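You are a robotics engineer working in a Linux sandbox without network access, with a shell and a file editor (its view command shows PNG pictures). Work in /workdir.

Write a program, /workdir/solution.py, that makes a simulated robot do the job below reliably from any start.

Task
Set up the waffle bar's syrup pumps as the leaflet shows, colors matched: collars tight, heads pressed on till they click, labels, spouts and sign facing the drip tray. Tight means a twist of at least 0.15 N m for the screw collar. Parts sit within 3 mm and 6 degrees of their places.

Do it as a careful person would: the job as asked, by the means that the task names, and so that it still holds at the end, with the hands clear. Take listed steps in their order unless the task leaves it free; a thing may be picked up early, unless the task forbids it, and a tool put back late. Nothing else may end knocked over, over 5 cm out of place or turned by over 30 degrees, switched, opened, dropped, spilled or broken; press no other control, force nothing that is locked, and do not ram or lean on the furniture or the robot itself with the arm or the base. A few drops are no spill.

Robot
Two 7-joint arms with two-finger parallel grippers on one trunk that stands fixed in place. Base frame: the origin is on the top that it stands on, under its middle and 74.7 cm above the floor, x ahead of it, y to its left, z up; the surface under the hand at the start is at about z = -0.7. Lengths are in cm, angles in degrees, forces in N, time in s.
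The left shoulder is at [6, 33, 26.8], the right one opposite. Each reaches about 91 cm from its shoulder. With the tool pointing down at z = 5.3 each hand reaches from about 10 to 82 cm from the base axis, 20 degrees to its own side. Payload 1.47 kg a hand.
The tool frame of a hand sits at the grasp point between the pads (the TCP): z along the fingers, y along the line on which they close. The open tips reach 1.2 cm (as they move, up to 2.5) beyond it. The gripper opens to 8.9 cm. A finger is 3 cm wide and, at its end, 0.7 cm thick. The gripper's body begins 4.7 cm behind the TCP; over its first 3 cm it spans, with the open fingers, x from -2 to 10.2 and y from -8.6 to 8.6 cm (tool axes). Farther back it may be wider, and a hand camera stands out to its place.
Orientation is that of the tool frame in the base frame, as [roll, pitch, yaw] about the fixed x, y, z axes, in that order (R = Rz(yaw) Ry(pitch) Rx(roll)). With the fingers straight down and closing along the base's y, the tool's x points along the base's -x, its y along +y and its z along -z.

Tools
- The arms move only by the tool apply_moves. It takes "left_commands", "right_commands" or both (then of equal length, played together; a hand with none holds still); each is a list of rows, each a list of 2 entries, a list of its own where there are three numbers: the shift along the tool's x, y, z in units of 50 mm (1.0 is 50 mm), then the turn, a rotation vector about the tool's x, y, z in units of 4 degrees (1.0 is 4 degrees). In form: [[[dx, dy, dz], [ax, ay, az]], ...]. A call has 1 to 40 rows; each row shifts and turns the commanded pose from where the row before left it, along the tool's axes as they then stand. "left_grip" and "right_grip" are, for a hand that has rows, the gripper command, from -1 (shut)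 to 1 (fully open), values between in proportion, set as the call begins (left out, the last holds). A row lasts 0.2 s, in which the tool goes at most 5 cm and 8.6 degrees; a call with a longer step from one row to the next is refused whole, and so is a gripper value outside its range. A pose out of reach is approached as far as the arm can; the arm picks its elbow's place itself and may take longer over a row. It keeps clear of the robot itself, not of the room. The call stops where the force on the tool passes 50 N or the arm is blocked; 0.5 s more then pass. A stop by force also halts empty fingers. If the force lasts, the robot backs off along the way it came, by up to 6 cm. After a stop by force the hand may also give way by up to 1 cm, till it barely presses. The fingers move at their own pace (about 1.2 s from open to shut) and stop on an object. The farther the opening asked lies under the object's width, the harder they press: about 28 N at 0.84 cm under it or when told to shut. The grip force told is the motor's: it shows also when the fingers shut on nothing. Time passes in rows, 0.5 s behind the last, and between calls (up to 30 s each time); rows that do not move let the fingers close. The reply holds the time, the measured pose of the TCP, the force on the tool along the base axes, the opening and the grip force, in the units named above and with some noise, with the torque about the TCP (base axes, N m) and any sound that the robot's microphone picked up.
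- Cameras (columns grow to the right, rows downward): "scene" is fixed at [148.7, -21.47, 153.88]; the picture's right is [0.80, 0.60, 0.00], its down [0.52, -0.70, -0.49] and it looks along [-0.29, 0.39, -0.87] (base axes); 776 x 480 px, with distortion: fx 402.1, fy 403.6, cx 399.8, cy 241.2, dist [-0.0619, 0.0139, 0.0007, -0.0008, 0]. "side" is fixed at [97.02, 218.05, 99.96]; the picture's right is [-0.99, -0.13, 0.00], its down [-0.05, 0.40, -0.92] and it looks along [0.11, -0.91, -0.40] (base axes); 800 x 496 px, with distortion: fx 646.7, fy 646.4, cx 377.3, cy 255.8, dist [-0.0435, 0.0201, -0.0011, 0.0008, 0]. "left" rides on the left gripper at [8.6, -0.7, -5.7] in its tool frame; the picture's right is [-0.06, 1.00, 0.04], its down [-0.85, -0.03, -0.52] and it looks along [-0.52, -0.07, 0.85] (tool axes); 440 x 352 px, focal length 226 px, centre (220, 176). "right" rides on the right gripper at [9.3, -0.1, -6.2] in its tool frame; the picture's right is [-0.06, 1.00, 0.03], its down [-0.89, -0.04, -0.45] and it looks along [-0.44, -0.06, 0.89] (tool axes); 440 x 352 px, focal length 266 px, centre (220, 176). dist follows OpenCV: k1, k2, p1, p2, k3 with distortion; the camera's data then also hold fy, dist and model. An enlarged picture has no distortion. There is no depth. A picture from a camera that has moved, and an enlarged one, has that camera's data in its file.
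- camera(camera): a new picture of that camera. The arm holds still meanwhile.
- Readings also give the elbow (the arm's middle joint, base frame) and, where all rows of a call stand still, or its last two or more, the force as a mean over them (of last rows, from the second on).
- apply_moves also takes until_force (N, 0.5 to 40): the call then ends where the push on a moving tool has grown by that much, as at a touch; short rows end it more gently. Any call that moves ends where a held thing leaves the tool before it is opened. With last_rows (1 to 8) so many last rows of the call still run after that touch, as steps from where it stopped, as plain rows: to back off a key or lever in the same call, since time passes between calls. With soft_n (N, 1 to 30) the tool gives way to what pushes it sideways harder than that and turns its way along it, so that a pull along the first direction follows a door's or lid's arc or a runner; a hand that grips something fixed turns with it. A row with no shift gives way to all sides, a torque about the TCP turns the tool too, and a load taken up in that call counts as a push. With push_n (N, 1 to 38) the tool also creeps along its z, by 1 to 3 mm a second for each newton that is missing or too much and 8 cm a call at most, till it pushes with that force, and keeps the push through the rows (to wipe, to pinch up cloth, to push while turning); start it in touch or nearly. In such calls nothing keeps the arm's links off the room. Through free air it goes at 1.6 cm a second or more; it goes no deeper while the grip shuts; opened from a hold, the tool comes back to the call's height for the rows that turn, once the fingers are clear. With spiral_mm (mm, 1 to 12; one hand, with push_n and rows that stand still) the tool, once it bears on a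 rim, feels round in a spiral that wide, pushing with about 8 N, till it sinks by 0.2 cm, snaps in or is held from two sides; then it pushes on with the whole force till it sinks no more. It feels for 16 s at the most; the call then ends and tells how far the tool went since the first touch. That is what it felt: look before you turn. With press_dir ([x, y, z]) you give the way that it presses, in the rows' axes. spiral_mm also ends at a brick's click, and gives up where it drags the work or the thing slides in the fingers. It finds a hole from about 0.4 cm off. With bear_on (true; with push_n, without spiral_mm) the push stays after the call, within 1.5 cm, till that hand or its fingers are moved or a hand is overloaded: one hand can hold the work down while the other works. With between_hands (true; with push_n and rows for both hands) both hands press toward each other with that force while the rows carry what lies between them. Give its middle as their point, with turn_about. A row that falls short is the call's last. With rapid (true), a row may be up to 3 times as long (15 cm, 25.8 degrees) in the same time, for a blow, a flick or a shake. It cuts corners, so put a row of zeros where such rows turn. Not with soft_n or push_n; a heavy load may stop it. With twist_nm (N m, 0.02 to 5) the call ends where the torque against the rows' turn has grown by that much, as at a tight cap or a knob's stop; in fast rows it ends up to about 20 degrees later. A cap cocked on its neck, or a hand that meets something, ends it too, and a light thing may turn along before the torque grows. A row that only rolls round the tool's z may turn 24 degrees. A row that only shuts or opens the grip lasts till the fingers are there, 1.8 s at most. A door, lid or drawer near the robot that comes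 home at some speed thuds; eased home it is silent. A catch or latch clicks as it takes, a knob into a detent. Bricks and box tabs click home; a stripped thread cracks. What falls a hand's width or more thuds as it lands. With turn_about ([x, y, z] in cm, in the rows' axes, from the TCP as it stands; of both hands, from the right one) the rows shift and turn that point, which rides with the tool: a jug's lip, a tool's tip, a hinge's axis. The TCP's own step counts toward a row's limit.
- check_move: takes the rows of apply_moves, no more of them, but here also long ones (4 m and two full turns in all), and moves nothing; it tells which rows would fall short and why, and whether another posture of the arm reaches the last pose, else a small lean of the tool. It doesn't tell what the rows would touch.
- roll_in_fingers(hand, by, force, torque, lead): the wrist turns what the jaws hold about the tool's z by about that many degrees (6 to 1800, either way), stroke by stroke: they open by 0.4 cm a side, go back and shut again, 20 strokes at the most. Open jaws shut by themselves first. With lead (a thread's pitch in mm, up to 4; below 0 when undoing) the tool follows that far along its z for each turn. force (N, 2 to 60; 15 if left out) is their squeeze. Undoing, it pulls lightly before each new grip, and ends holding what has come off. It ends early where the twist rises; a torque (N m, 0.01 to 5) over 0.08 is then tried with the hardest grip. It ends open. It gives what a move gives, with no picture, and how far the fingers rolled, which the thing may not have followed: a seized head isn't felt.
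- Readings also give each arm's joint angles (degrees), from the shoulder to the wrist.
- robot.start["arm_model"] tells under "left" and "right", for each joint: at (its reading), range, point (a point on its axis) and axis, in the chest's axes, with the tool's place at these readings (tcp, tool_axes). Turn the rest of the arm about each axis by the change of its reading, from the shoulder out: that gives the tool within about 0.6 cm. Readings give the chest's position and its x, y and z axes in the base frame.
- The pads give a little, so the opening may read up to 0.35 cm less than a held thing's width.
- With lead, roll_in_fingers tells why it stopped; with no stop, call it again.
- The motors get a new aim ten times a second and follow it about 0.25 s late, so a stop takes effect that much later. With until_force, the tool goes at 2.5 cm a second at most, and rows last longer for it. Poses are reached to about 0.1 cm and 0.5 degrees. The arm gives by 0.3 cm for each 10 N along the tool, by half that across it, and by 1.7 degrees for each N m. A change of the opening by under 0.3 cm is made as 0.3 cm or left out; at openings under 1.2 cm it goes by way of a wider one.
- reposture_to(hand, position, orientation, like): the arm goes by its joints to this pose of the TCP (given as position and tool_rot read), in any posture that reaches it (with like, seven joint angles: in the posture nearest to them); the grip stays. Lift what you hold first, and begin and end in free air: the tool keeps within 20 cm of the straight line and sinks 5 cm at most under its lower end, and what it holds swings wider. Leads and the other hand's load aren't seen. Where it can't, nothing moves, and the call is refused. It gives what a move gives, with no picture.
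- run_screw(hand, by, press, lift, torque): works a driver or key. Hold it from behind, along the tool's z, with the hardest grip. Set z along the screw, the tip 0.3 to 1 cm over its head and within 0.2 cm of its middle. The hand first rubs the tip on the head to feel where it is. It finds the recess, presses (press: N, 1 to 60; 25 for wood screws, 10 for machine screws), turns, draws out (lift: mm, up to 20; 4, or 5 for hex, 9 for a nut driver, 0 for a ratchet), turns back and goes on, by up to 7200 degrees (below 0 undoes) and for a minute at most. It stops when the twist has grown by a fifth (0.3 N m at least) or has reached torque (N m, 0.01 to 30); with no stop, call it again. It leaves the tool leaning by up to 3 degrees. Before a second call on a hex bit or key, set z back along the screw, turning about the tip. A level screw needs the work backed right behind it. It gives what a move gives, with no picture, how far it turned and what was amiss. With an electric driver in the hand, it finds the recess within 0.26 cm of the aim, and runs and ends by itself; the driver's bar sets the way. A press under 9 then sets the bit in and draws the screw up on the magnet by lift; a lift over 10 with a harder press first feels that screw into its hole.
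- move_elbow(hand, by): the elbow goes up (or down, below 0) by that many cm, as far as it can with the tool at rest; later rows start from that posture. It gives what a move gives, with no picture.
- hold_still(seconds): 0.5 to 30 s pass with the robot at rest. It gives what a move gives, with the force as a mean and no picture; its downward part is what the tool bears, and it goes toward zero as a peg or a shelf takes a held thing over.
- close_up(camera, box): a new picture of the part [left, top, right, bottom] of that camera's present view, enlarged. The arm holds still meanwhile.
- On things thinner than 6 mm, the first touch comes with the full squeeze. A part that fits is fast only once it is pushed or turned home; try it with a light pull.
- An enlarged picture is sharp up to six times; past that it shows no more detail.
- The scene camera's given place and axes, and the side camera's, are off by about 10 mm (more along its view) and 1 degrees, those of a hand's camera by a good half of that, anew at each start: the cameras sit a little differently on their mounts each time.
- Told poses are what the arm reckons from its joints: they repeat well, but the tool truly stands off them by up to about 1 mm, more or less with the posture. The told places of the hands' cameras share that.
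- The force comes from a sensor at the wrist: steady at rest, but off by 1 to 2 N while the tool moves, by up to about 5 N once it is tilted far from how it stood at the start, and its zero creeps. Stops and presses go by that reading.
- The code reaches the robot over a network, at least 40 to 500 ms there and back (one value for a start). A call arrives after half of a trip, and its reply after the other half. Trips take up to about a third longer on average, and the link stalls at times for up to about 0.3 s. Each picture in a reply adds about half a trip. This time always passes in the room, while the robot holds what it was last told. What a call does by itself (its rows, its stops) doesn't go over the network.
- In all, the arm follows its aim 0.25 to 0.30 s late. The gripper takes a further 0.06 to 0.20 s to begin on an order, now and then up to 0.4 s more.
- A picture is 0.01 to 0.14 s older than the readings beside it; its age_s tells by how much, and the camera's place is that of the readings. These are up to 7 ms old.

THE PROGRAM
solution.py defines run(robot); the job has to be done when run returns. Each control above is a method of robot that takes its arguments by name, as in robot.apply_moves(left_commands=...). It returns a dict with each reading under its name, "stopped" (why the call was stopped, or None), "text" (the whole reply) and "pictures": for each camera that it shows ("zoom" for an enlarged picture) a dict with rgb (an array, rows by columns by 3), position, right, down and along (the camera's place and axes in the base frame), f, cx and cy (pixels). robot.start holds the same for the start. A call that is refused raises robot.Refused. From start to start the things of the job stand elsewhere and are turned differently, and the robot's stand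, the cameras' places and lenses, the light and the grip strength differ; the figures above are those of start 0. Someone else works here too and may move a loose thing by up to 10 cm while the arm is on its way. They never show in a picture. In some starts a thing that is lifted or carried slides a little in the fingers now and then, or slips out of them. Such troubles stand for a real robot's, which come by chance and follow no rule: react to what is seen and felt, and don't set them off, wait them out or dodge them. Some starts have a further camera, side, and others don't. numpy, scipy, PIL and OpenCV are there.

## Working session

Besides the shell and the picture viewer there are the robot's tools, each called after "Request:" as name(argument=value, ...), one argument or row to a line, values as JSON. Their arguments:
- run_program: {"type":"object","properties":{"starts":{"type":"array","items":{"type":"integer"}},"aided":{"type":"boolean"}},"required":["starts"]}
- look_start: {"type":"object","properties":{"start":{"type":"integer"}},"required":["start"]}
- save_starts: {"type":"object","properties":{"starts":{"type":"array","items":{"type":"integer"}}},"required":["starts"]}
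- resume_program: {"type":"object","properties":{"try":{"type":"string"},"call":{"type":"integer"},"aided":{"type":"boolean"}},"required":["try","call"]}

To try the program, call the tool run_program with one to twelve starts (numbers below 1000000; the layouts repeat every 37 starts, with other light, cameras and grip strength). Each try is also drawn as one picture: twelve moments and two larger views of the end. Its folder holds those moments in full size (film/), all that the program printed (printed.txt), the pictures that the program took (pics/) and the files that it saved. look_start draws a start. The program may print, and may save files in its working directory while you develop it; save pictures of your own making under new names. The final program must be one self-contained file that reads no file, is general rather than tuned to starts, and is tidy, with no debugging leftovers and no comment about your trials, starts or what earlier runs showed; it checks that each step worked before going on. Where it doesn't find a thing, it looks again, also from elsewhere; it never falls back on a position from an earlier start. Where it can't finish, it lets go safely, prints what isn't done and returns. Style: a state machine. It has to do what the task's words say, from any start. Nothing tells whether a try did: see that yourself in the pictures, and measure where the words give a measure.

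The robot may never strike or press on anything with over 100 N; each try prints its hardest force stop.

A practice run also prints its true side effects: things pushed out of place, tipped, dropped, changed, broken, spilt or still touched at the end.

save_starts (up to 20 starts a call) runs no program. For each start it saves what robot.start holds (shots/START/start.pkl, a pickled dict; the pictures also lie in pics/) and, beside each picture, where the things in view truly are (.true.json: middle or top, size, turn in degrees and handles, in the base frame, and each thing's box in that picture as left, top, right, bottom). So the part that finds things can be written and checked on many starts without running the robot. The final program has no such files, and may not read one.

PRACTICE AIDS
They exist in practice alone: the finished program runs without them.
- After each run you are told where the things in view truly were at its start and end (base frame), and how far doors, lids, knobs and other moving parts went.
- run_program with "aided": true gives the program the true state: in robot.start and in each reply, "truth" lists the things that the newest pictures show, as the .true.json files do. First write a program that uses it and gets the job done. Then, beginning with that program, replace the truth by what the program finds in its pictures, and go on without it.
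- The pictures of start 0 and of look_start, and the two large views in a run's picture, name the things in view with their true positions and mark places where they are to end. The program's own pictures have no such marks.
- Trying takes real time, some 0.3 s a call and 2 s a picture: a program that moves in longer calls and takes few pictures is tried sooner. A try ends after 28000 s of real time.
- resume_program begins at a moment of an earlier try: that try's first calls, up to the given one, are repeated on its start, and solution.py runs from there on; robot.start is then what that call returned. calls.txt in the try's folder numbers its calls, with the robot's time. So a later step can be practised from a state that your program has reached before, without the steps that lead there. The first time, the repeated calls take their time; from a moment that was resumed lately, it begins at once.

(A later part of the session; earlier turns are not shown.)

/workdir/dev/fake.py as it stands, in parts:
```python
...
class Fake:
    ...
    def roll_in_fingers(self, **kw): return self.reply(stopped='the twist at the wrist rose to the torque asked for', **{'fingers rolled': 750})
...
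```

Request:
run_program(
  starts=[444,445,446,447,448,449,450,451,452,453,454,463],
)

```text
start 444: the program ran to its end; ended at 2009 s after 858 calls; force stops 0; side effects: none; picture: runs/034_start444/film.png
truly, at the start (base frame, cm): maple syrup crock middle [33.7, -31.8, 3.8], turned -36.0 degrees; blueberry syrup crock middle [58.6, -36.5, 3.8], turned -59.0 degrees; strawberry syrup crock middle [52.7, -19.5, 4.6], turned 95.0 degrees; pump barrel middle [32.1, 38.9, 0.9], turned 45.0 degrees; pump barrel middle [34.2, 32.3, 1.1], turned 25.0 degrees; pump barrel middle [44.7, 40.8, 1.1], turned 18.0 degrees; long drip tray middle [63.6, -17.1, 1.0], turned 95.0 degrees; drip grate middle [61.2, 11.8, 0.8], turned 95.0 degrees; waffle bar sign middle [43.8, -27.2, 5.5], turned -85.0 degrees; screw collar middle [68.3, 14.1, 0.9], turned 134.0 degrees; screw collar middle [42.4, 33.3, 0.9], turned 91.0 degrees; screw collar middle [49.1, 47.8, 0.9], turned 50.0 degrees; orange pump head middle [56.1, 39.6, 1.3], turned -94.0 degrees; blue pump head middle [42.7, 47.4, 1.3], turned 109.0 degrees; red pump head middle [64.6, 41.5, 1.3], turned 103.0 degrees; syrup caddy middle [45.3, 8.3, 2.0], turned 95.0 degrees
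truly, at the end (base frame, cm): maple syrup crock middle [43.8, -5.4, 5.8], turned 98.0 degrees; blueberry syrup crock middle [42.5, 2.9, 5.8], turned 98.0 degrees; strawberry syrup crock middle [41.4, 11.3, 5.8], turned 100.0 degrees; pump barrel middle [41.4, 11.3, 8.8], turned -59.0 degrees; pump barrel middle [42.5, 3.0, 8.8], turned -73.0 degrees; pump barrel middle [43.7, -5.4, 8.8], turned -40.0 degrees; long drip tray middle [50.5, 4.1, 1.7], turned 98.0 degrees; drip grate middle [50.6, 4.0, 2.7], turned 98.0 degrees; waffle bar sign middle [43.8, -27.2, 5.5], turned -85.0 degrees; screw collar middle [41.4, 11.3, 10.2], turned -119.0 degrees; screw collar middle [43.8, -5.4, 10.2], turned -51.0 degrees; screw collar middle [42.5, 2.9, 10.2], turned -71.0 degrees; orange pump head middle [56.1, 39.6, 1.3], turned -94.0 degrees; blue pump head middle [42.7, 47.4, 1.3], turned 109.0 degrees; red pump head middle [64.6, 41.5, 1.3], turned 103.0 degrees
orange pump's crock: the part is not where it was
orange pump's collar: the caddy is not where it was
Not done: orange pump's collar, orange pump's head, blue pump's head, red pump's head, sign.

start 445: the program ran to its end; ended at 1313 s after 644 calls; force stops 0; side effects: none; picture: runs/034_start445/film.png
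truly, at the start (base frame, cm): maple syrup crock middle [25.5, -30.8, 3.6], turned -7.0 degrees; blueberry syrup crock middle [60.3, -49.7, 3.6], turned 115.0 degrees; strawberry syrup crock middle [30.9, -44.5, 4.1], turned -162.0 degrees; pump barrel middle [36.8, 30.3, 0.7], turned 21.0 degrees; pump barrel middle [44.2, 27.6, 5.0], turned -23.0 degrees; pump barrel middle [41.4, 40.2, 0.2], turned 97.0 degrees; long drip tray middle [57.1, -30.3, 0.8], turned 84.0 degrees; drip grate middle [60.1, -1.4, 0.6], turned 84.0 degrees; waffle bar sign middle [35.8, -36.5, 5.3], turned -96.0 degrees; screw collar middle [50.3, 20.5, 0.7], turned 58.0 degrees; screw collar middle [58.6, 28.9, 0.7], turned 89.0 degrees; screw collar middle [54.6, 40.2, -0.1], turned -178.0 degrees; orange pump head middle [62.1, 21.7, 1.1], turned 2.0 degrees; blue pump head middle [66.6, 40.5, 0.3], turned -88.0 degrees; red pump head middle [64.9, -4.2, 1.1], turned -17.0 degrees; syrup caddy middle [43.9, -1.9, 1.8], turned 84.0 degrees
truly, at the end (base frame, cm): maple syrup crock middle [38.7, -13.7, 5.6], turned 84.0 degrees; blueberry syrup crock middle [39.7, -5.3, 5.6], turned 84.0 degrees; strawberry syrup crock middle [40.5, 3.2, 5.6], turned 84.0 degrees; pump barrel middle [39.7, -5.3, 8.6], turned -43.0 degrees; pump barrel middle [38.7, -13.8, 8.6], turned 65.0 degrees; pump barrel middle [40.5, 3.3, 8.6], turned 101.0 degrees; long drip tray middle [47.6, -6.2, 1.5], turned -96.0 degrees; drip grate middle [47.7, -6.3, 2.5], turned -96.0 degrees; waffle bar sign middle [41.4, 11.3, 6.7], turned 84.0 degrees; screw collar middle [39.7, -5.3, 10.0], turned 20.0 degrees; screw collar middle [38.7, -13.7, 10.0], turned 46.0 degrees; screw collar middle [40.5, 3.2, 10.0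], turned 116.0 degrees; orange pump head middle [40.7, -14.0, 13.5], turned 84.0 degrees; blue pump head middle [41.7, -5.5, 13.5], turned 84.0 degrees; red pump head middle [42.5, 3.1, 13.5], turned 84.0 degrees
The syrup pumps are set up.

start 446: the program ran to its end; ended at 1268 s after 645 calls; force stops 0; side effects: none; picture: runs/034_start446/film.png
truly, at the start (base frame, cm): maple syrup crock middle [35.9, -11.2, 4.9], turned 106.0 degrees; blueberry syrup crock middle [29.1, -27.7, 4.1], turned 21.0 degrees; strawberry syrup crock middle [46.6, -33.5, 4.1], turned -90.0 degrees; pump barrel middle [68.4, 38.6, 0.9], turned -89.0 degrees; pump barrel middle [40.8, 44.7, 1.5], turned 165.0 degrees; pump barrel middle [43.8, 56.9, 0.7], turned 54.0 degrees; long drip tray middle [60.7, -14.9, 1.3], turned 92.0 degrees; drip grate middle [59.7, 14.1, 1.1], turned 92.0 degrees; waffle bar sign middle [40.4, -24.1, 5.8], turned 92.0 degrees; screw collar middle [65.4, 30.7, 1.2], turned -117.0 degrees; screw collar middle [43.5, 37.5, 1.2], turned -149.0 degrees; screw collar middle [35.4, 36.2, 1.2], turned 132.0 degrees; orange pump head middle [57.8, 42.3, 1.6], turned -113.0 degrees; blue pump head middle [34.3, 52.2, 1.6], turned -147.0 degrees; red pump head middle [57.8, 33.7, 1.6], turned 67.0 degrees; syrup caddy middle [43.7, 11.3, 2.3], turned 92.0 degrees
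truly, at the end (base frame, cm): maple syrup crock middle [40.3, -1.0, 6.1], turned 92.0 degrees; blueberry syrup crock middle [40.0, 7.4, 6.1], turned 93.0 degrees; strawberry syrup crock middle [39.7, 15.9, 6.1], turned 93.0 degrees; pump barrel middle [40.0, 7.4, 9.1], turned 119.0 degrees; pump barrel middle [40.3, -1.0, 9.1], turned -54.0 degrees; pump barrel middle [39.7, 15.9, 9.1], turned -34.0 degrees; long drip tray middle [48.0, 7.7, 2.0], turned 92.0 degrees; drip grate middle [48.1, 7.6, 3.0], turned -88.0 degrees; waffle bar sign middle [39.5, 24.1, 7.2], turned 92.0 degrees; screw collar middle [39.7, 15.9, 10.5], turned -68.0 degrees; screw collar middle [40.0, 7.4, 10.5], turned -178.0 degrees; screw collar middle [40.3, -1.0, 10.5], turned 110.0 degrees; orange pump head middle [42.3, -0.9, 14.0], turned 92.0 degrees; blue pump head middle [42.0, 7.5, 14.0], turned 92.0 degrees; red pump head middle [41.7, 16.0, 14.0], turned 92.0 degrees; folded orange t-shirt middle [31.5, 54.5, -13.9]
The syrup pumps are set up.

start 447: the program ran to its end; ended at 1291 s after 669 calls; force stops 0; side effects: none; picture: runs/034_start447/film.png
truly, at the start (base frame, cm): maple syrup crock middle [24.5, -27.1, 4.4], turned -164.0 degrees; blueberry syrup crock middle [34.1, -27.0, 5.2], turned -57.0 degrees; strawberry syrup crock middle [45.2, -30.9, 5.2], turned 88.0 degrees; pump barrel middle [33.6, 18.8, 1.8], turned 162.0 degrees; pump barrel middle [53.6, 20.7, 1.8], turned -80.0 degrees; pump barrel middle [42.0, 35.6, 1.8], turned 44.0 degrees; long drip tray middle [56.2, -29.8, 1.6], turned 88.0 degrees; drip grate middle [57.3, -0.8, 1.4], turned 88.0 degrees; waffle bar sign middle [35.4, -37.6, 6.1], turned 86.0 degrees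; screw collar middle [33.4, 31.0, 1.5], turned -72.0 degrees; screw collar middle [49.2, 25.0, 1.5], turned -51.0 degrees; screw collar middle [61.3, 37.5, 1.4], turned 98.0 degrees; orange pump head middle [54.6, 26.3, 2.0], turned -111.0 degrees; blue pump head middle [53.2, 36.6, 2.0], turned 93.0 degrees; red pump head middle [65.2, 19.4, 2.0], turned 90.0 degrees; syrup caddy middle [41.0, -2.5, 2.6], turned 88.0 degrees
truly, at the end (base frame, cm): maple syrup crock middle [36.8, -14.7, 6.4], turned 89.0 degrees; blueberry syrup crock middle [37.1, -6.2, 6.4], turned 89.0 degrees; strawberry syrup crock middle [37.4, 2.3, 6.4], turned 89.0 degrees; pump barrel middle [37.4, 2.4, 9.4], turned -116.0 degrees; pump barrel middle [36.8, -14.7, 9.4], turned -16.0 degrees; pump barrel middle [37.1, -6.2, 9.4], turned -64.0 degrees; long drip tray middle [45.1, -6.4, 2.3], turned 88.0 degrees; drip grate middle [45.2, -6.4, 3.3], turned -92.0 degrees; waffle bar sign middle [37.7, 10.5, 7.5], turned 88.0 degrees; screw collar middle [37.1, -6.2, 10.8], turned -84.0 degrees; screw collar middle [36.8, -14.7, 10.8], turned -31.0 degrees; screw collar middle [37.4, 2.3, 10.8], turned 18.0 degrees; orange pump head middle [38.8, -14.8, 14.3], turned 88.0 degrees; blue pump head middle [39.1, -6.3, 14.3], turned 87.0 degrees; red pump head middle [39.4, 2.3, 14.3], turned 87.0 degrees
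The syrup pumps are set up.

start 448: the program ran to its end; ended at 1485 s after 628 calls; force stops 0; side effects: none; picture: runs/034_start448/film.png
truly, at the start (base frame, cm): maple syrup crock middle [30.3, -36.2, 4.3], turned -106.0 degrees; blueberry syrup crock middle [28.8, -23.6, 3.9], turned -105.0 degrees; strawberry syrup crock middle [39.0, -17.7, 4.7], turned -82.0 degrees; pump barrel middle [32.7, 27.0, 0.5], turned 78.0 degrees; pump barrel middle [60.6, 35.6, 1.3], turned -97.0 degrees; pump barrel middle [66.2, 31.9, 1.3], turned -27.0 degrees; long drip tray middle [60.4, -24.4, 1.1], turned 84.0 degrees; drip grate middle [63.4, 4.5, 0.9], turned 84.0 degrees; waffle bar sign middle [39.1, -30.7, 5.6], turned -96.0 degrees; screw collar middle [71.3, 20.1, 1.0], turned -157.0 degrees; screw collar middle [42.6, 41.7, 1.0], turned -128.0 degrees; screw collar middle [58.7, 48.0, 0.2], turned -150.0 degrees; orange pump head middle [60.0, 22.9, 1.4], turned -93.0 degrees; blue pump head middle [53.3, 37.8, 1.4], turned -30.0 degrees; red pump head middle [73.1, 27.7, 1.4], turned 21.0 degrees; syrup caddy middle [47.1, 3.9, 2.1], turned 84.0 degrees
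truly, at the end (base frame, cm): maple syrup crock middle [41.6, -7.9, 5.9], turned 84.0 degrees; blueberry syrup crock middle [42.6, 0.6, 5.9], turned 85.0 degrees; strawberry syrup crock middle [43.7, 8.9, 5.9], turned 84.0 degrees; pump barrel middle [43.6, 9.0, 8.9], turned 160.0 degrees; pump barrel middle [42.6, 0.6, 8.9], turned 6.0 degrees; pump barrel middle [41.7, -7.9, 8.9], turned 158.0 degrees; long drip tray middle [50.6, -0.3, 1.8], turned 83.0 degrees; drip grate middle [50.7, -0.3, 2.8], turned -97.0 degrees; waffle bar sign middle [44.5, 17.2, 7.0], turned 83.0 degrees; screw collar middle [41.6, -7.9, 10.3], turned -15.0 degrees; screw collar middle [42.6, 0.6, 10.3], turned -60.0 degrees; screw collar middle [43.7, 8.9, 10.3], turned -51.0 degrees; orange pump head middle [43.7, -8.1, 13.8], turned 84.0 degrees; blue pump head middle [44.6, 0.3, 13.8], turned 83.0 degrees; red pump head middle [45.6, 8.8, 13.8], turned 84.0 degrees
The syrup pumps are set up.

start 449: the program ran to its end; ended at 1445 s after 656 calls; force stops 0; side effects: none; picture: runs/034_start449/film.png
truly, at the start (base frame, cm): maple syrup crock middle [38.9, -21.0, 4.4], turned -9.0 degrees; blueberry syrup crock middle [43.6, -45.6, 3.6], turned 101.0 degrees; strawberry syrup crock middle [32.7, -33.6, 4.0], turned -173.0 degrees; pump barrel middle [34.7, 29.6, 0.4], turned -170.0 degrees; pump barrel middle [38.6, 42.6, 0.4], turned 150.0 degrees; pump barrel middle [62.6, 37.3, 1.0], turned -51.0 degrees; long drip tray middle [61.5, -26.6, 0.8], turned 89.0 degrees; drip grate middle [62.1, 2.4, 0.6], turned 89.0 degrees; waffle bar sign middle [40.8, -34.6, 5.3], turned -91.0 degrees; screw collar middle [68.4, 0.9, 0.7], turned -87.0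 degrees; screw collar middle [47.0, 23.8, 0.7], turned 117.0 degrees; screw collar middle [56.9, 45.3, -0.1], turned 147.0 degrees; orange pump head middle [56.7, 37.5, 1.1], turned -35.0 degrees; blue pump head middle [46.8, 44.3, 0.3], turned -68.0 degrees; red pump head middle [61.3, 22.6, 1.1], turned 90.0 degrees; syrup caddy middle [45.9, 0.5, 1.8], turned 89.0 degrees
truly, at the end (base frame, cm): maple syrup crock middle [41.8, -11.8, 5.6], turned 89.0 degrees; blueberry syrup crock middle [42.0, -3.2, 5.6], turned 89.0 degrees; strawberry syrup crock middle [42.1, 5.3, 5.6], turned 90.0 degrees; pump barrel middle [42.2, 5.3, 8.6], turned -130.0 degrees; pump barrel middle [42.0, -3.2, 8.6], turned -60.0 degrees; pump barrel middle [41.8, -11.8, 8.6], turned -19.0 degrees; long drip tray middle [49.9, -3.3, 1.5], turned 89.0 degrees; drip grate middle [50.0, -3.4, 2.5], turned -91.0 degrees; waffle bar sign middle [42.3, 13.4, 6.7], turned 89.0 degrees; screw collar middle [42.0, -3.2, 10.0], turned -6.0 degrees; screw collar middle [41.8, -11.8, 10.0], turned 102.0 degrees; screw collar middle [42.1, 5.3, 10.0], turned -146.0 degrees; orange pump head middle [43.8, -11.8, 13.5], turned 89.0 degrees; blue pump head middle [44.0, -3.2, 13.5], turned 90.0 degrees; red pump head middle [44.2, 5.2, 13.5], turned 88.0 degrees
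The syrup pumps are set up.

start 450: the program ran to its end; ended at 1294 s after 643 calls; force stops 0; side effects: none; picture: runs/034_start450/film.png
truly, at the start (base frame, cm): maple syrup crock middle [28.0, -33.4, 3.9], turned -19.0 degrees; blueberry syrup crock middle [44.4, -46.6, 3.9], turned -95.0 degrees; strawberry syrup crock middle [35.9, -45.6, 4.3], turned 33.0 degrees; pump barrel middle [37.2, 33.0, 0.4], turned 147.0 degrees; pump barrel middle [60.7, 38.0, 1.0], turned 36.0 degrees; pump barrel middle [68.6, 27.5, 1.2], turned 16.0 degrees; long drip tray middle [60.3, -29.7, 1.1], turned 85.0 degrees; drip grate middle [62.7, -0.8, 0.9], turned 85.0 degrees; waffle bar sign middle [39.2, -36.5, 5.6], turned -95.0 degrees; screw collar middle [70.9, 19.1, 1.0], turned 27.0 degrees; screw collar middle [50.0, 22.9, 1.0], turned 133.0 degrees; screw collar middle [54.2, 36.2, 1.0], turned 116.0 degrees; orange pump head middle [49.6, 43.5, 0.6], turned -93.0 degrees; blue pump head middle [69.2, 8.7, 1.4], turned -164.0 degrees; red pump head middle [60.3, 25.7, 1.4], turned 32.0 degrees; syrup bar leaflet middle [25.1, 3.6, 12.6], turned 86.0 degrees
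truly, at the end (base frame, cm): maple syrup crock middle [41.6, -13.7, 5.9], turned 87.0 degrees; blueberry syrup crock middle [42.4, -5.3, 5.9], turned 86.0 degrees; strawberry syrup crock middle [43.0, 3.2, 5.9], turned 86.0 degrees; pump barrel middle [43.0, 3.2, 8.9], turned 69.0 degrees; pump barrel middle [42.4, -5.3, 8.9], turned -67.0 degrees; pump barrel middle [41.6, -13.7, 8.9], turned -37.0 degrees; long drip tray middle [50.3, -5.9, 1.8], turned -95.0 degrees; drip grate middle [50.4, -5.9, 2.8], turned 85.0 degrees; waffle bar sign middle [43.6, 11.4, 7.0], turned 85.0 degrees; screw collar middle [43.0, 3.2, 10.3], turned -123.0 degrees; screw collar middle [42.4, -5.3, 10.3], turned -29.0 degrees; screw collar middle [41.6, -13.7, 10.3], turned -29.0 degrees; orange pump head middle [43.6, -13.9, 13.8], turned 85.0 degrees; blue pump head middle [44.4, -5.4, 13.8], turned 85.0 degrees; red pump head middle [45.0, 3.1, 13.8], turned 86.0 degrees
The syrup pumps are set up.

start 451: the program ran to its end; ended at 1416 s after 700 calls; force stops 1, the hardest at 50 N; side effects: none; picture: runs/034_start451/film.png
truly, at the start (base frame, cm): maple syrup crock middle [35.1, -19.1, 4.9], turned -24.0 degrees; blueberry syrup crock middle [32.4, -35.9, 4.1], turned -7.0 degrees; strawberry syrup crock middle [48.6, -20.0, 4.9], turned 88.0 degrees; pump barrel middle [26.7, 33.2, 0.7], turned -155.0 degrees; pump barrel middle [38.3, 49.3, 1.1], turned 129.0 degrees; pump barrel middle [57.2, 51.1, 0.6], turned -70.0 degrees; long drip tray middle [59.7, -18.8, 1.3], turned 88.0 degrees; drip grate middle [60.5, 10.2, 1.1], turned 88.0 degrees; waffle bar sign middle [38.9, -26.7, 5.8], turned -92.0 degrees; screw collar middle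 [64.9, 42.6, 1.2], turned -107.0 degrees; screw collar middle [61.4, 50.1, 0.4], turned -67.0 degrees; screw collar middle [48.4, 50.5, 0.8], turned 158.0 degrees; orange pump head middle [52.6, 35.9, 1.6], turned 123.0 degrees; blue pump head middle [66.4, 4.0, 1.6], turned -9.0 degrees; red pump head middle [50.6, 42.9, 1.6], turned 119.0 degrees; syrup caddy middle [44.2, 8.4, 2.3], turned 88.0 degrees
truly, at the end (base frame, cm): maple syrup crock middle [40.1, -3.8, 6.1], turned 90.0 degrees; blueberry syrup crock middle [40.4, 4.7, 6.1], turned 90.0 degrees; strawberry syrup crock middle [40.6, 13.2, 6.1], turned 88.0 degrees; pump barrel middle [40.6, 13.2, 9.1], turned -113.0 degrees; pump barrel middle [40.2, -3.8, 9.1], turned -90.0 degrees; pump barrel middle [40.3, 4.7, 9.1], turned -65.0 degrees; long drip tray middle [48.3, 4.6, 2.0], turned 88.0 degrees; drip grate middle [48.4, 4.6, 3.0], turned -92.0 degrees; waffle bar sign middle [40.8, 21.4, 7.2], turned 89.0 degrees; screw collar middle [40.1, -3.8, 10.4], turned 48.0 degrees; screw collar middle [40.6, 13.2, 10.4], turned -28.0 degrees; screw collar middle [40.4, 4.7, 10.4], turned -151.0 degrees; orange pump head middle [42.1, -3.8, 14.0], turned 88.0 degrees; blue pump head middle [42.3, 4.7, 14.0], turned 89.0 degrees; red pump head middle [42.6, 13.1, 14.0], turned 88.0 degrees; folded orange t-shirt middle [36.9, 53.4, -14.0]
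orange pump's barrel: the part slipped out of the fingers
red pump's collar: the part slipped out of the fingers
The syrup pumps are set up.

start 452: the program ran to its end; ended at 1370 s after 648 calls; force stops 0; side effects: none; picture: runs/034_start452/film.png
truly, at the start (base frame, cm): maple syrup crock middle [29.8, -26.0, 3.7], turned -150.0 degrees; blueberry syrup crock middle [50.5, -28.9, 4.5], turned 86.0 degrees; strawberry syrup crock middle [45.7, -36.9, 4.0], turned -27.0 degrees; pump barrel middle [47.1, 28.0, 5.1], turned -171.0 degrees; pump barrel middle [53.2, 58.9, 0.3], turned -38.0 degrees; pump barrel middle [64.4, 49.7, 0.4], turned 123.0 degrees; long drip tray middle [62.1, -19.2, 0.9], turned 86.0 degrees; drip grate middle [63.9, 9.8, 0.7], turned 86.0 degrees; waffle bar sign middle [41.1, -26.3, 5.4], turned -94.0 degrees; screw collar middle [56.5, 28.5, 0.8], turned 169.0 degrees; screw collar middle [41.7, 46.9, 0.8], turned 70.0 degrees; screw collar middle [55.3, 36.3, 0.8], turned -35.0 degrees; orange pump head middle [68.2, 27.1, 1.2], turned 143.0 degrees; blue pump head middle [49.2, 54.3, 0.4], turned 170.0 degrees; red pump head middle [63.4, 41.1, 1.2], turned -119.0 degrees; syrup bar leaflet middle [23.5, 12.0, 12.4], turned 83.0 degrees
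truly, at the end (base frame, cm): maple syrup crock middle [43.1, -3.5, 5.7], turned 87.0 degrees; blueberry syrup crock middle [43.7, 5.0, 5.7], turned 87.0 degrees; strawberry syrup crock middle [44.2, 13.4, 5.7], turned 87.0 degrees; pump barrel middle [43.2, -3.5, 8.7], turned -84.0 degrees; pump barrel middle [44.3, 13.5, 8.7], turned 157.0 degrees; pump barrel middle [43.7, 5.0, 8.7], turned -57.0 degrees; long drip tray middle [51.6, 4.5, 1.6], turned 86.0 degrees; drip grate middle [51.7, 4.6, 2.6], turned 86.0 degrees; waffle bar sign middle [44.7, 21.7, 6.8], turned 86.0 degrees; screw collar middle [43.7, 5.0, 10.1], turned -17.0 degrees; screw collar middle [44.2, 13.4, 10.1], turned -129.0 degrees; screw collar middle [43.1, -3.5, 10.1], turned 44.0 degrees; orange pump head middle [45.2, -3.6, 13.6], turned 86.0 degrees; blue pump head middle [45.7, 4.9, 13.6], turned 86.0 degrees; red pump head middle [46.2, 13.4, 13.6], turned 88.0 degrees
orange pump's collar: the part is not where it was
The syrup pumps are set up.

start 453: the program ran to its end; ended at 1333 s after 696 calls; force stops 1, the hardest at 50 N; side effects: none; picture: runs/034_start453/film.png
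truly, at the start (base frame, cm): maple syrup crock middle [66.1, -20.9, 4.6], turned -168.0 degrees; blueberry syrup crock middle [25.4, -35.9, 3.8], turned 24.0 degrees; strawberry syrup crock middle [46.5, -29.8, 4.6], turned 84.0 degrees; pump barrel middle [42.0, 19.9, 5.2], turned -32.0 degrees; pump barrel middle [61.7, 40.4, 0.4], turned 12.0 degrees; pump barrel middle [55.6, 37.4, 1.1], turned -79.0 degrees; long drip tray middle [57.6, -29.4, 1.0], turned 84.0 degrees; drip grate middle [60.6, -0.6, 0.8], turned 84.0 degrees; waffle bar sign middle [36.4, -35.8, 5.5], turned -96.0 degrees; screw collar middle [52.8, 19.7, 0.9], turned -24.0 degrees; screw collar middle [38.0, 26.8, 0.9], turned 114.0 degrees; screw collar middle [50.5, 27.1, 0.9], turned -43.0 degrees; orange pump head middle [41.8, 44.0, 0.6], turned 95.0 degrees; blue pump head middle [63.0, 30.0, 1.4], turned 20.0 degrees; red pump head middle [66.8, 15.6, 1.4], turned 176.0 degrees; syrup bar leaflet middle [20.9, 1.1, 12.6], turned 84.0 degrees
truly, at the end (base frame, cm): maple syrup crock middle [39.3, -12.9, 5.8], turned 85.0 degrees; blueberry syrup crock middle [40.1, -4.6, 5.8], turned 84.0 degrees; strawberry syrup crock middle [40.9, 3.9, 5.8], turned 86.0 degrees; pump barrel middle [39.3, -12.9, 8.8], turned 52.0 degrees; pump barrel middle [41.0, 4.0, 8.8], turned -91.0 degrees; pump barrel middle [40.1, -4.6, 8.8], turned -56.0 degrees; long drip tray middle [48.0, -5.3, 1.7], turned 84.0 degrees; drip grate middle [48.1, -5.4, 2.7], turned 84.0 degrees; waffle bar sign middle [41.8, 12.1, 6.9], turned 85.0 degrees; screw collar middle [40.1, -4.6, 10.2], turned 20.0 degrees; screw collar middle [39.3, -12.9, 10.2], turned 98.0 degrees; screw collar middle [40.9, 3.9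, 10.2], turned 111.0 degrees; orange pump head middle [41.3, -13.1, 13.7], turned 83.0 degrees; blue pump head middle [42.1, -4.9, 13.7], turned 82.0 degrees; red pump head middle [42.9, 3.8, 13.7], turned 84.0 degrees
blue pump's crock: the part is not where it was
blue pump's head: the part does not sit right
The syrup pumps are set up.

start 454: the program ran to its end; ended at 1283 s after 648 calls; force stops 0; side effects: none; picture: runs/034_start454/film.png
truly, at the start (base frame, cm): maple syrup crock middle [41.7, -20.2, 5.1], turned 39.0 degrees; blueberry syrup crock middle [40.4, -39.4, 4.6], turned 28.0 degrees; strawberry syrup crock middle [53.2, -20.8, 5.1], turned 95.0 degrees; pump barrel middle [65.0, 35.3, 1.6], turned -96.0 degrees; pump barrel middle [41.8, 30.6, 1.6], turned 176.0 degrees; pump barrel middle [40.2, 38.3, 5.7], turned -110.0 degrees; long drip tray middle [64.0, -18.4, 1.5], turned 95.0 degrees; drip grate middle [61.6, 10.5, 1.3], turned 95.0 degrees; waffle bar sign middle [44.3, -28.6, 6.0], turned -85.0 degrees; screw collar middle [51.5, 27.0, 1.4], turned 66.0 degrees; screw collar middle [49.5, 47.5, 1.4], turned -168.0 degrees; screw collar middle [38.4, 44.5, 1.4], turned -174.0 degrees; orange pump head middle [47.3, 34.8, 1.8], turned -28.0 degrees; blue pump head middle [61.6, 41.1, 1.8], turned -145.0 degrees; red pump head middle [70.4, 17.4, 1.0], turned 15.0 degrees; syrup caddy middle [45.7, 6.9, 2.5], turned 95.0 degrees
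truly, at the end (base frame, cm): maple syrup crock middle [42.9, -5.6, 6.3], turned 95.0 degrees; blueberry syrup crock middle [42.1, 2.9, 6.3], turned 95.0 degrees; strawberry syrup crock middle [41.5, 11.3, 6.3], turned 96.0 degrees; pump barrel middle [42.0, 2.9, 9.3], turned 3.0 degrees; pump barrel middle [41.5, 11.2, 9.3], turned -20.0 degrees; pump barrel middle [42.9, -5.7, 9.3], turned 95.0 degrees; long drip tray middle [50.1, 3.5, 2.2], turned 95.0 degrees; drip grate middle [50.3, 3.5, 3.2], turned 95.0 degrees; waffle bar sign middle [40.7, 19.5, 7.4], turned 95.0 degrees; screw collar middle [41.5, 11.3, 10.7], turned -49.0 degrees; screw collar middle [42.9, -5.6, 10.7], turned 178.0 degrees; screw collar middle [42.1, 2.9, 10.7], turned -65.0 degrees; orange pump head middle [44.9, -5.5, 14.2], turned 95.0 degrees; blue pump head middle [44.0, 3.0, 14.2], turned 95.0 degrees; red pump head middle [43.5, 11.4, 14.2], turned 95.0 degrees
grate: the part slipped out of the fingers
The syrup pumps are set up.

start 463: the program ran to its end; ended at 1464 s after 707 calls; force stops 0; side effects: none; picture: runs/034_start463/film.png
truly, at the start (base frame, cm): maple syrup crock middle [40.1, -18.0, 4.7], turned -100.0 degrees; blueberry syrup crock middle [54.2, -37.4, 3.9], turned -31.0 degrees; strawberry syrup crock middle [50.9, -19.8, 4.7], turned 97.0 degrees; pump barrel middle [28.2, 41.4, 1.0], turned 156.0 degrees; pump barrel middle [35.7, 37.2, 1.3], turned -67.0 degrees; pump barrel middle [48.2, 43.0, 1.3], turned -163.0 degrees; long drip tray middle [61.6, -17.0, 1.1], turned 97.0 degrees; drip grate middle [58.3, 11.8, 0.9], turned 97.0 degrees; waffle bar sign middle [42.3, -27.8, 5.6], turned -83.0 degrees; screw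 collar middle [41.4, 27.5, 1.0], turned 101.0 degrees; screw collar middle [51.5, 53.2, 0.2], turned -41.0 degrees; screw collar middle [36.7, 38.1, 4.2], turned -110.0 degrees; orange pump head middle [49.7, 35.6, 1.4], turned 72.0 degrees; blue pump head middle [44.0, 48.1, 1.4], turned 158.0 degrees; red pump head middle [58.7, 37.4, 1.4], turned 81.0 degrees; syrup bar leaflet middle [17.4, 0.1, 12.6], turned 100.0 degrees
truly, at the end (base frame, cm): maple syrup crock middle [40.1, -5.0, 5.9], turned 97.0 degrees; blueberry syrup crock middle [39.2, 3.4, 5.9], turned 97.0 degrees; strawberry syrup crock middle [38.3, 11.9, 5.9], turned 96.0 degrees; pump barrel middle [39.2, 3.4, 8.9], turned -65.0 degrees; pump barrel middle [38.2, 12.0, 8.9], turned -141.0 degrees; pump barrel middle [40.2, -5.0, 8.9], turned -62.0 degrees; long drip tray middle [47.1, 4.4, 1.8], turned 97.0 degrees; drip grate middle [47.2, 4.5, 2.8], turned 97.0 degrees; waffle bar sign middle [37.2, 20.1, 7.0], turned 97.0 degrees; screw collar middle [39.2, 3.4, 10.3], turned 22.0 degrees; screw collar middle [38.3, 11.9, 10.3], turned -21.0 degrees; screw collar middle [40.1, -5.0, 10.3], turned 116.0 degrees; orange pump head middle [42.2, -4.8, 13.8], turned 97.0 degrees; blue pump head middle [41.2, 3.6, 13.8], turned 97.0 degrees; red pump head middle [40.2, 12.2, 13.8], turned 97.0 degrees
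grate: the part slipped out of the fingers
The syrup pumps are set up.
```

```bash
cd /workdir; ls runs/034_start444; ls runs/034_start444/pics | wc -l; head -c 600 runs/034_start444/calls.txt; grep -n "roll_in" runs/034_start444/calls.txt | cut -c1-260
```

```text
calls.txt
film
film.png
pics
printed.txt
solution.py
694
1 1.9 s reposture_to
2 8.8 s reposture_to
3 9.0 s close_up
4 11.7 s reposture_to
5 11.9 s close_up
6 15.5 s reposture_to
7 15.7 s close_up
8 17.7 s reposture_to
9 17.9 s close_up
10 20.4 s reposture_to
11 20.6 s close_up
12 23.0 s reposture_to
13 23.2 s close_up
14 27.2 s reposture_to
15 27.4 s close_up
16 28.8 s reposture_to
17 29.0 s close_up
18 31.3 s reposture_to
19 37.4 s reposture_to
20 37.5 s close_up
21 39.4 s reposture_to
22 39.6 s close_up
23 42.4 s reposture_to
24 42.6 s close_up
25 44.6 s reposture_to
26 44.8 s close_up
27 47.3 s reposture_to
28 47.6 s close_up
29 50.0 s reposture_414:414 833.5 s roll_in_fingers
415:415 892.3 s roll_in_fingers
503:503 1127.3 s roll_in_fingers
504:504 1154.3 s roll_in_fingers
542:542 1273.7 s roll_in_fingers
543:543 1301.3 s roll_in_fingers
```

View /workdir/runs/034_start444/film.png

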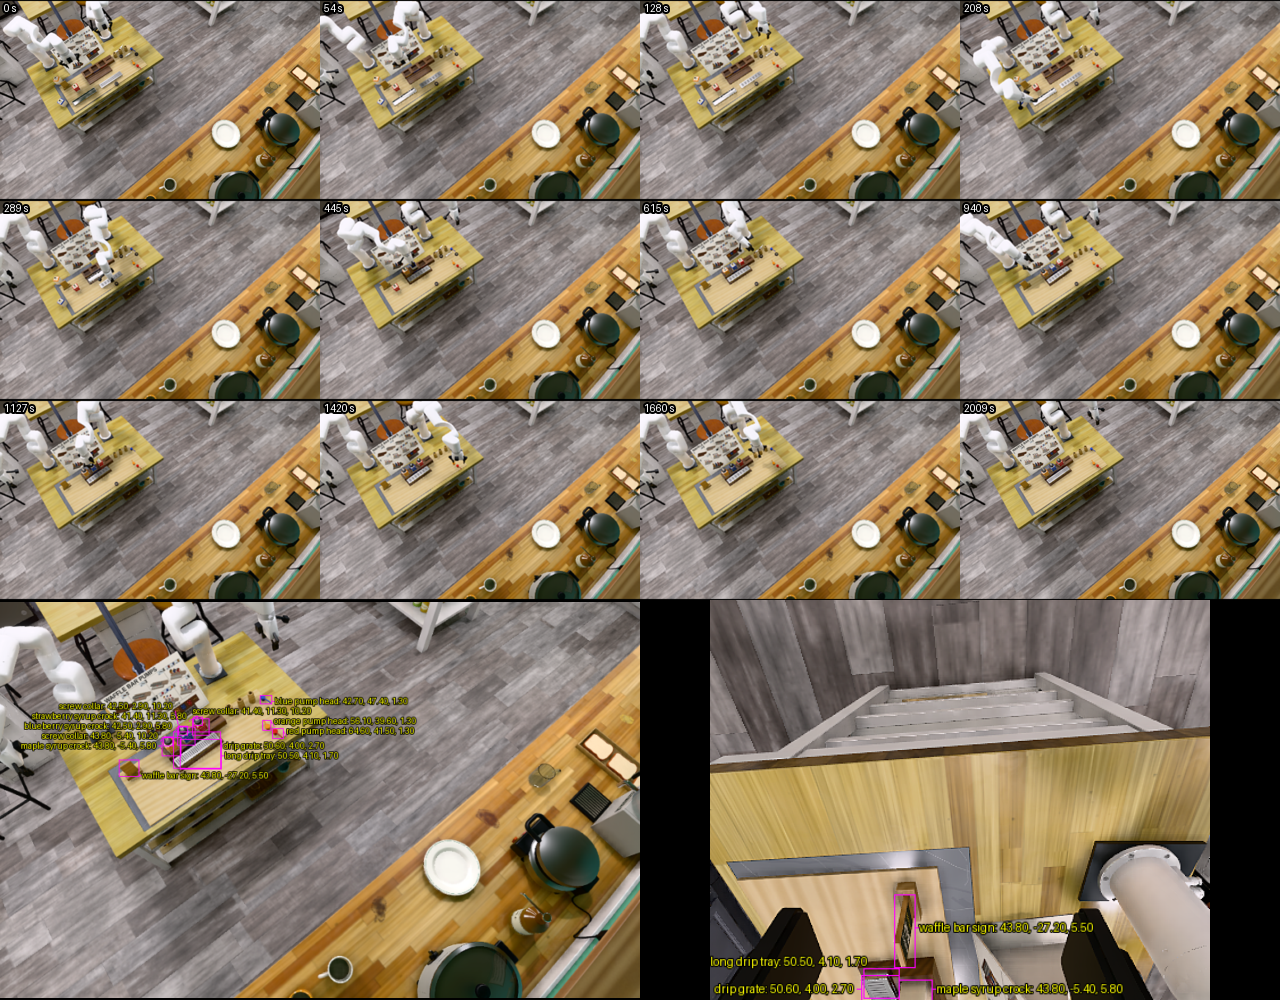

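```bash
cd /workdir && sed -n 395,470p runs/034_start444/calls.txt | awk '{printf "%s:%s:%s ", $1,$2,substr($4,1,5)}'; echo; ls runs/034_start444/pics | sed -n '1,12p;400,412p' | paste -sd' '; awk '$1<=413' runs/034_start444/calls.txt | grep -c close_up; grep -h "roll_" runs/032_start372/trace.txt | cut -c1-420
```

```text
395:758.4:apply 396:758.6:close 397:759.7:apply 398:760.6:apply 399:764.2:apply 400:765.7:apply 401:765.9:close 402:768.1:apply 403:769.9:apply 404:772.5:repos 405:772.6:close 406:772.9:close 407:774.5:apply 408:783.5:apply 409:784.8:apply 410:786.8:apply 411:787.9:apply 412:789.0:repos 413:792.4:apply 414:833.5:roll_ 415:892.3:roll_ 416:893.4:apply 417:895.3:apply 418:896.3:apply 419:897.8:apply 420:900.5:repos 421:900.7:close 422:901.0:close 423:903.8:repos 424:904.0:close 425:904.2:close 426:907.8:repos 427:911.2:repos 428:911.4:close 429:914.1:repos 430:914.3:close 431:918.9:repos 432:919.1:close 433:923.4:repos 434:923.6:close 435:929.0:repos 436:929.2:close 437:932.6:repos 438:932.8:close 439:936.4:repos 440:936.6:close 441:939.8:repos 442:940.0:close 443:945.3:repos 444:945.5:close 445:951.9:repos 446:952.0:close 447:954.4:repos 448:954.6:close 449:957.6:repos 450:957.7:close 451:968.0:repos 452:968.1:close 453:973.7:repos 454:973.9:close 455:977.1:repos 456:977.3:close 457:984.7:repos 458:984.9:close 459:990.4:repos 460:990.6:close 461:992.7:repos 462:992.9:close 463:996.6:repos 464:996.8:close 465:1000.8:repos 466:1001.0:close 467:1003.2:repos 468:1003.4:close 469:1011.8:repos 470:1012.0:close 
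000_left.json 000_left.png 000_right.json 000_right.png 000_scene.json 000_scene.png 000_side.json 000_side.png 004_zoom.json 004_zoom.png 006_zoom.json 006_zoom.png 607_zoom.png 609_zoom.json 609_zoom.png 611_zoom.json 611_zoom.png 613_zoom.json 613_zoom.png 615_zoom.json 615_zoom.png 617_zoom.json 617_zoom.png 621_zoom.json 621_zoom.png
146
 350    !l roll_ 0 {'by': 540, 'force': 15, 'torque': 0.25, 'lead': 3} [40.23, -0.89, 12.64] [-179.7, 0.2, -150.2] F [0.1, 0.2, 0.2] w 5.69 {'fingers rolled': 540.0, 'strokes': 4}
 351    !l roll_ 0 {'by': 540, 'force': 15, 'torque': 0.25, 'lead': 3} [40.19, -0.93, 12.46] [-179.8, -0.3, -118.0] F [0.3, 0.3, 0.0] w 5.64 {'stopped': 'the twist at the wrist rose to the torque asked for', 'fingers rolled': 179.0, 'strokes': 3}
 391    !l roll_ 0 {'by': 540, 'force': 15, 'torque': 0.25, 'lead': 3} [39.95, 7.52, 12.54] [-179.6, -0.3, -75.2] F [0.7, 0.2, 0.4] w 5.71 {'fingers rolled': 540.0, 'strokes': 5}
 392    !l roll_ 0 {'by': 540, 'force': 15, 'torque': 0.25, 'lead': 3} [39.9, 7.56, 12.35] [-179.8, -0.8, -36.8] F [0.2, 0.3, 0.3] w 5.71 {'stopped': 'the twist at the wrist rose to the torque asked for', 'fingers rolled': 193.0, 'strokes': 4}
 431    !l roll_ 0 {'by': 540, 'force': 15, 'torque': 0.25, 'lead': 3} [39.59, 16.02, 12.67] [-179.7, 0.1, -45.2] F [0.2, 0.5, 0.2] w 5.52 {'fingers rolled': 540.0, 'strokes': 5}
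 432    !l roll_ 0 {'by': 540, 'force': 15, 'torque': 0.25, 'lead': 3} [39.61, 15.98, 12.48] [-179.6, -0.3, -4.9] F [0.6, 0.2, 0.0] w 5.56 {'stopped': 'the twist at the wrist rose to the torque asked for', 'fingers rolled': 192.0, 'strokes': 4}
```

```bash
cd /workdir && cat > dev/pv.py <<'E'
"""python -m dev.pv RUN a b [cols]: montage of the raw pictures of calls a..b of a run without wrapper"""
import sys,glob,cv2,numpy as np
run,a,b=sys.argv[1],int(sys.argv[2]),int(sys.argv[3]); cols=int(sys.argv[4]) if len(sys.argv)>4 else 4
ks=[int(l.split()[0]) for l in open(f'runs/{run}/calls.txt') if 'close_up' in l]
fs=sorted(glob.glob(f'runs/{run}/pics/*_zoom.png'),key=lambda f:int(f.split('/')[-1].split('_')[0]))
ims=[cv2.putText(cv2.imread(f),str(k),(3,18),0,.6,(255,0,255),2) for k,f in zip(ks,fs) if a<=k<=b]
ims+=[0*ims[0]]*(-len(ims)%cols)
cv2.imwrite('tmp/m.png',np.vstack([np.hstack(ims[i:i+cols]) for i in range(0,len(ims),cols)]))
print(len(ks),len(fs),[f for k,f in zip(ks,fs) if a<=k<=b])
E
python -m dev.pv 034_start444 405 432; cat runs/034_start444/pics/004_zoom.json
```

```text
343 343 ['runs/034_start444/pics/451_zoom.png', 'runs/034_start444/pics/452_zoom.png', 'runs/034_start444/pics/469_zoom.png', 'runs/034_start444/pics/470_zoom.png', 'runs/034_start444/pics/472_zoom.png', 'runs/034_start444/pics/473_zoom.png', 'runs/034_start444/pics/476_zoom.png', 'runs/034_start444/pics/478_zoom.png', 'runs/034_start444/pics/480_zoom.png']
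{"position": [38.0, -45.97, 42.0], "right": [-0.1394, 0.9903, -0.0041], "down": [0.9751, 0.138, 0.1734], "along": [0.1722, 0.0201, -0.9849], "f": 253.9, "cx": 220.0, "cy": 176.0, "age_s": 0.041}
```

View /workdir/tmp/m.png

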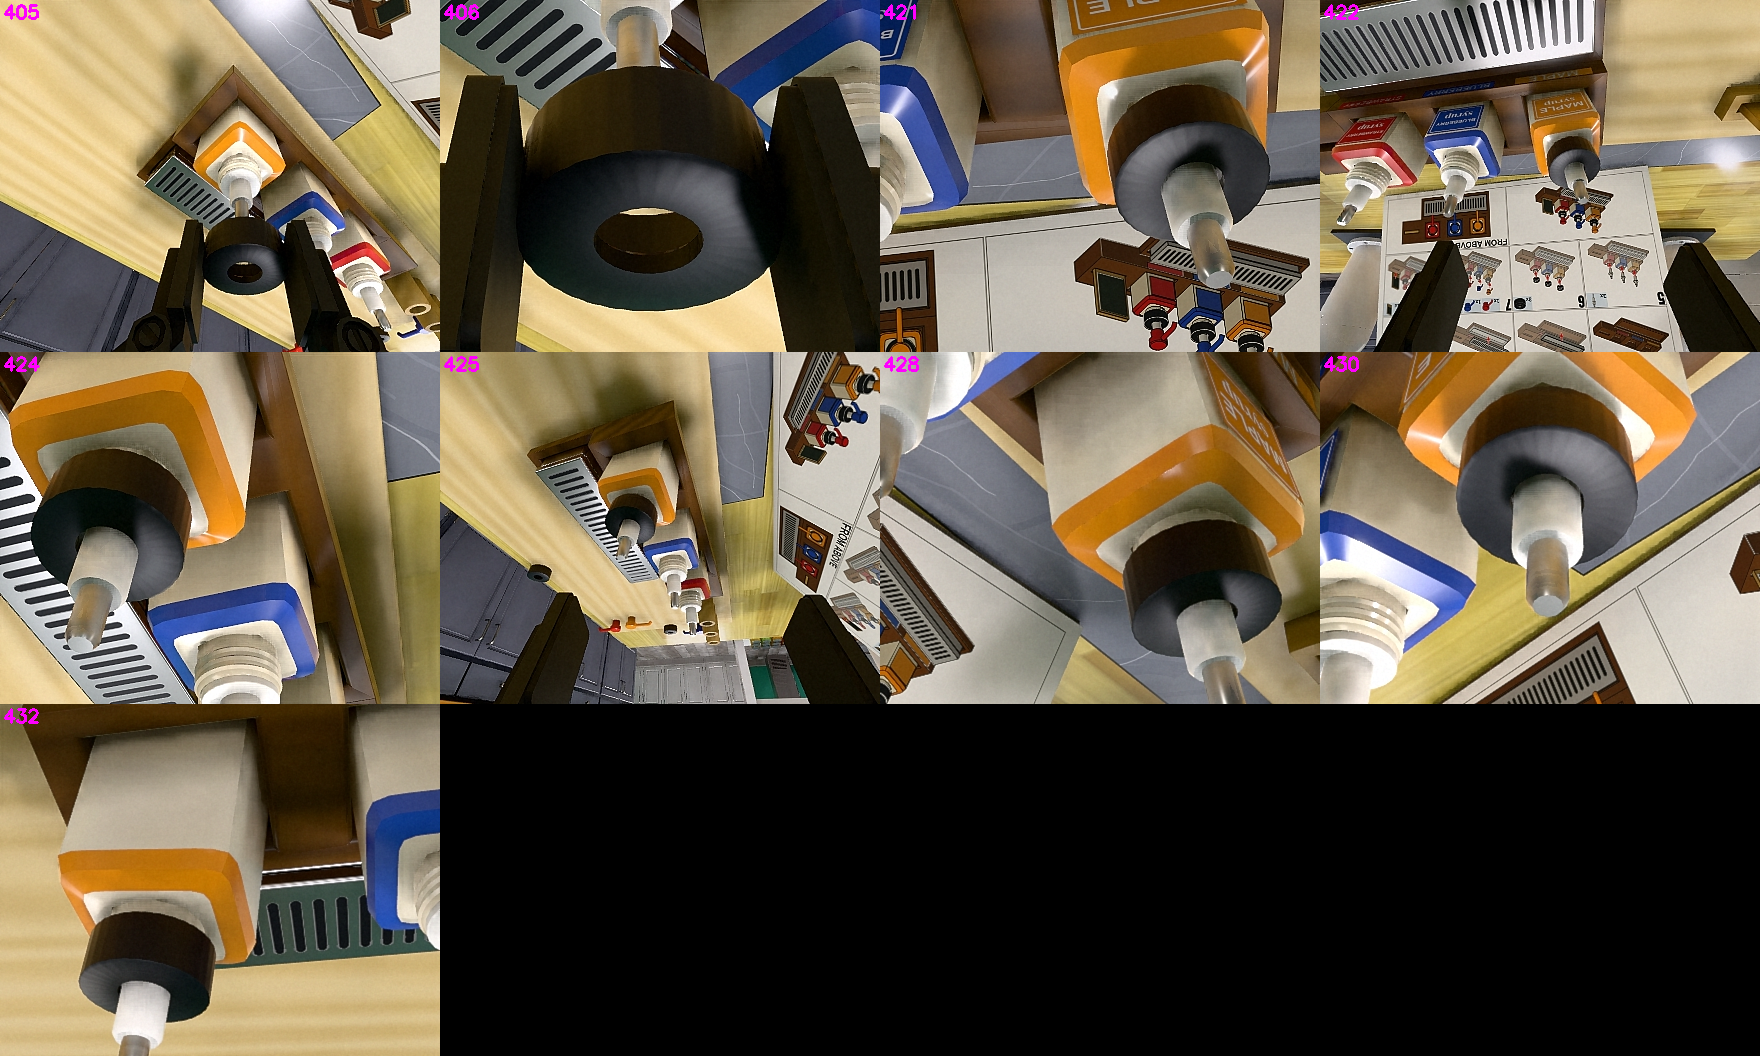

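```bash
cd /workdir && cat > solution.py <<'E'
def show(r):
    print({k: v for k, v in r.items() if k not in ('pictures', 'text', 'truth', 'arm_model', 'chest axes', 'chest position') and not k.startswith('right')})
def where(robot):
    r = robot.camera(camera='scene')
    print('  ', [(t['name'][:9], t['centre'], t['yaw']) for t in r['truth'] if 'crock' in t['name'] or 'caddy' in t['name'] or 'grate' in t['name'] or 'collar' in t['name'] and t['centre'][2] > 8])
def run(robot):
    show(robot.start); where(robot)
    for k in range(2):
        show(robot.roll_in_fingers(hand='left', by=540, force=15, torque=0.25, lead=3)); where(robot)
E
```

```text
(no output)
```

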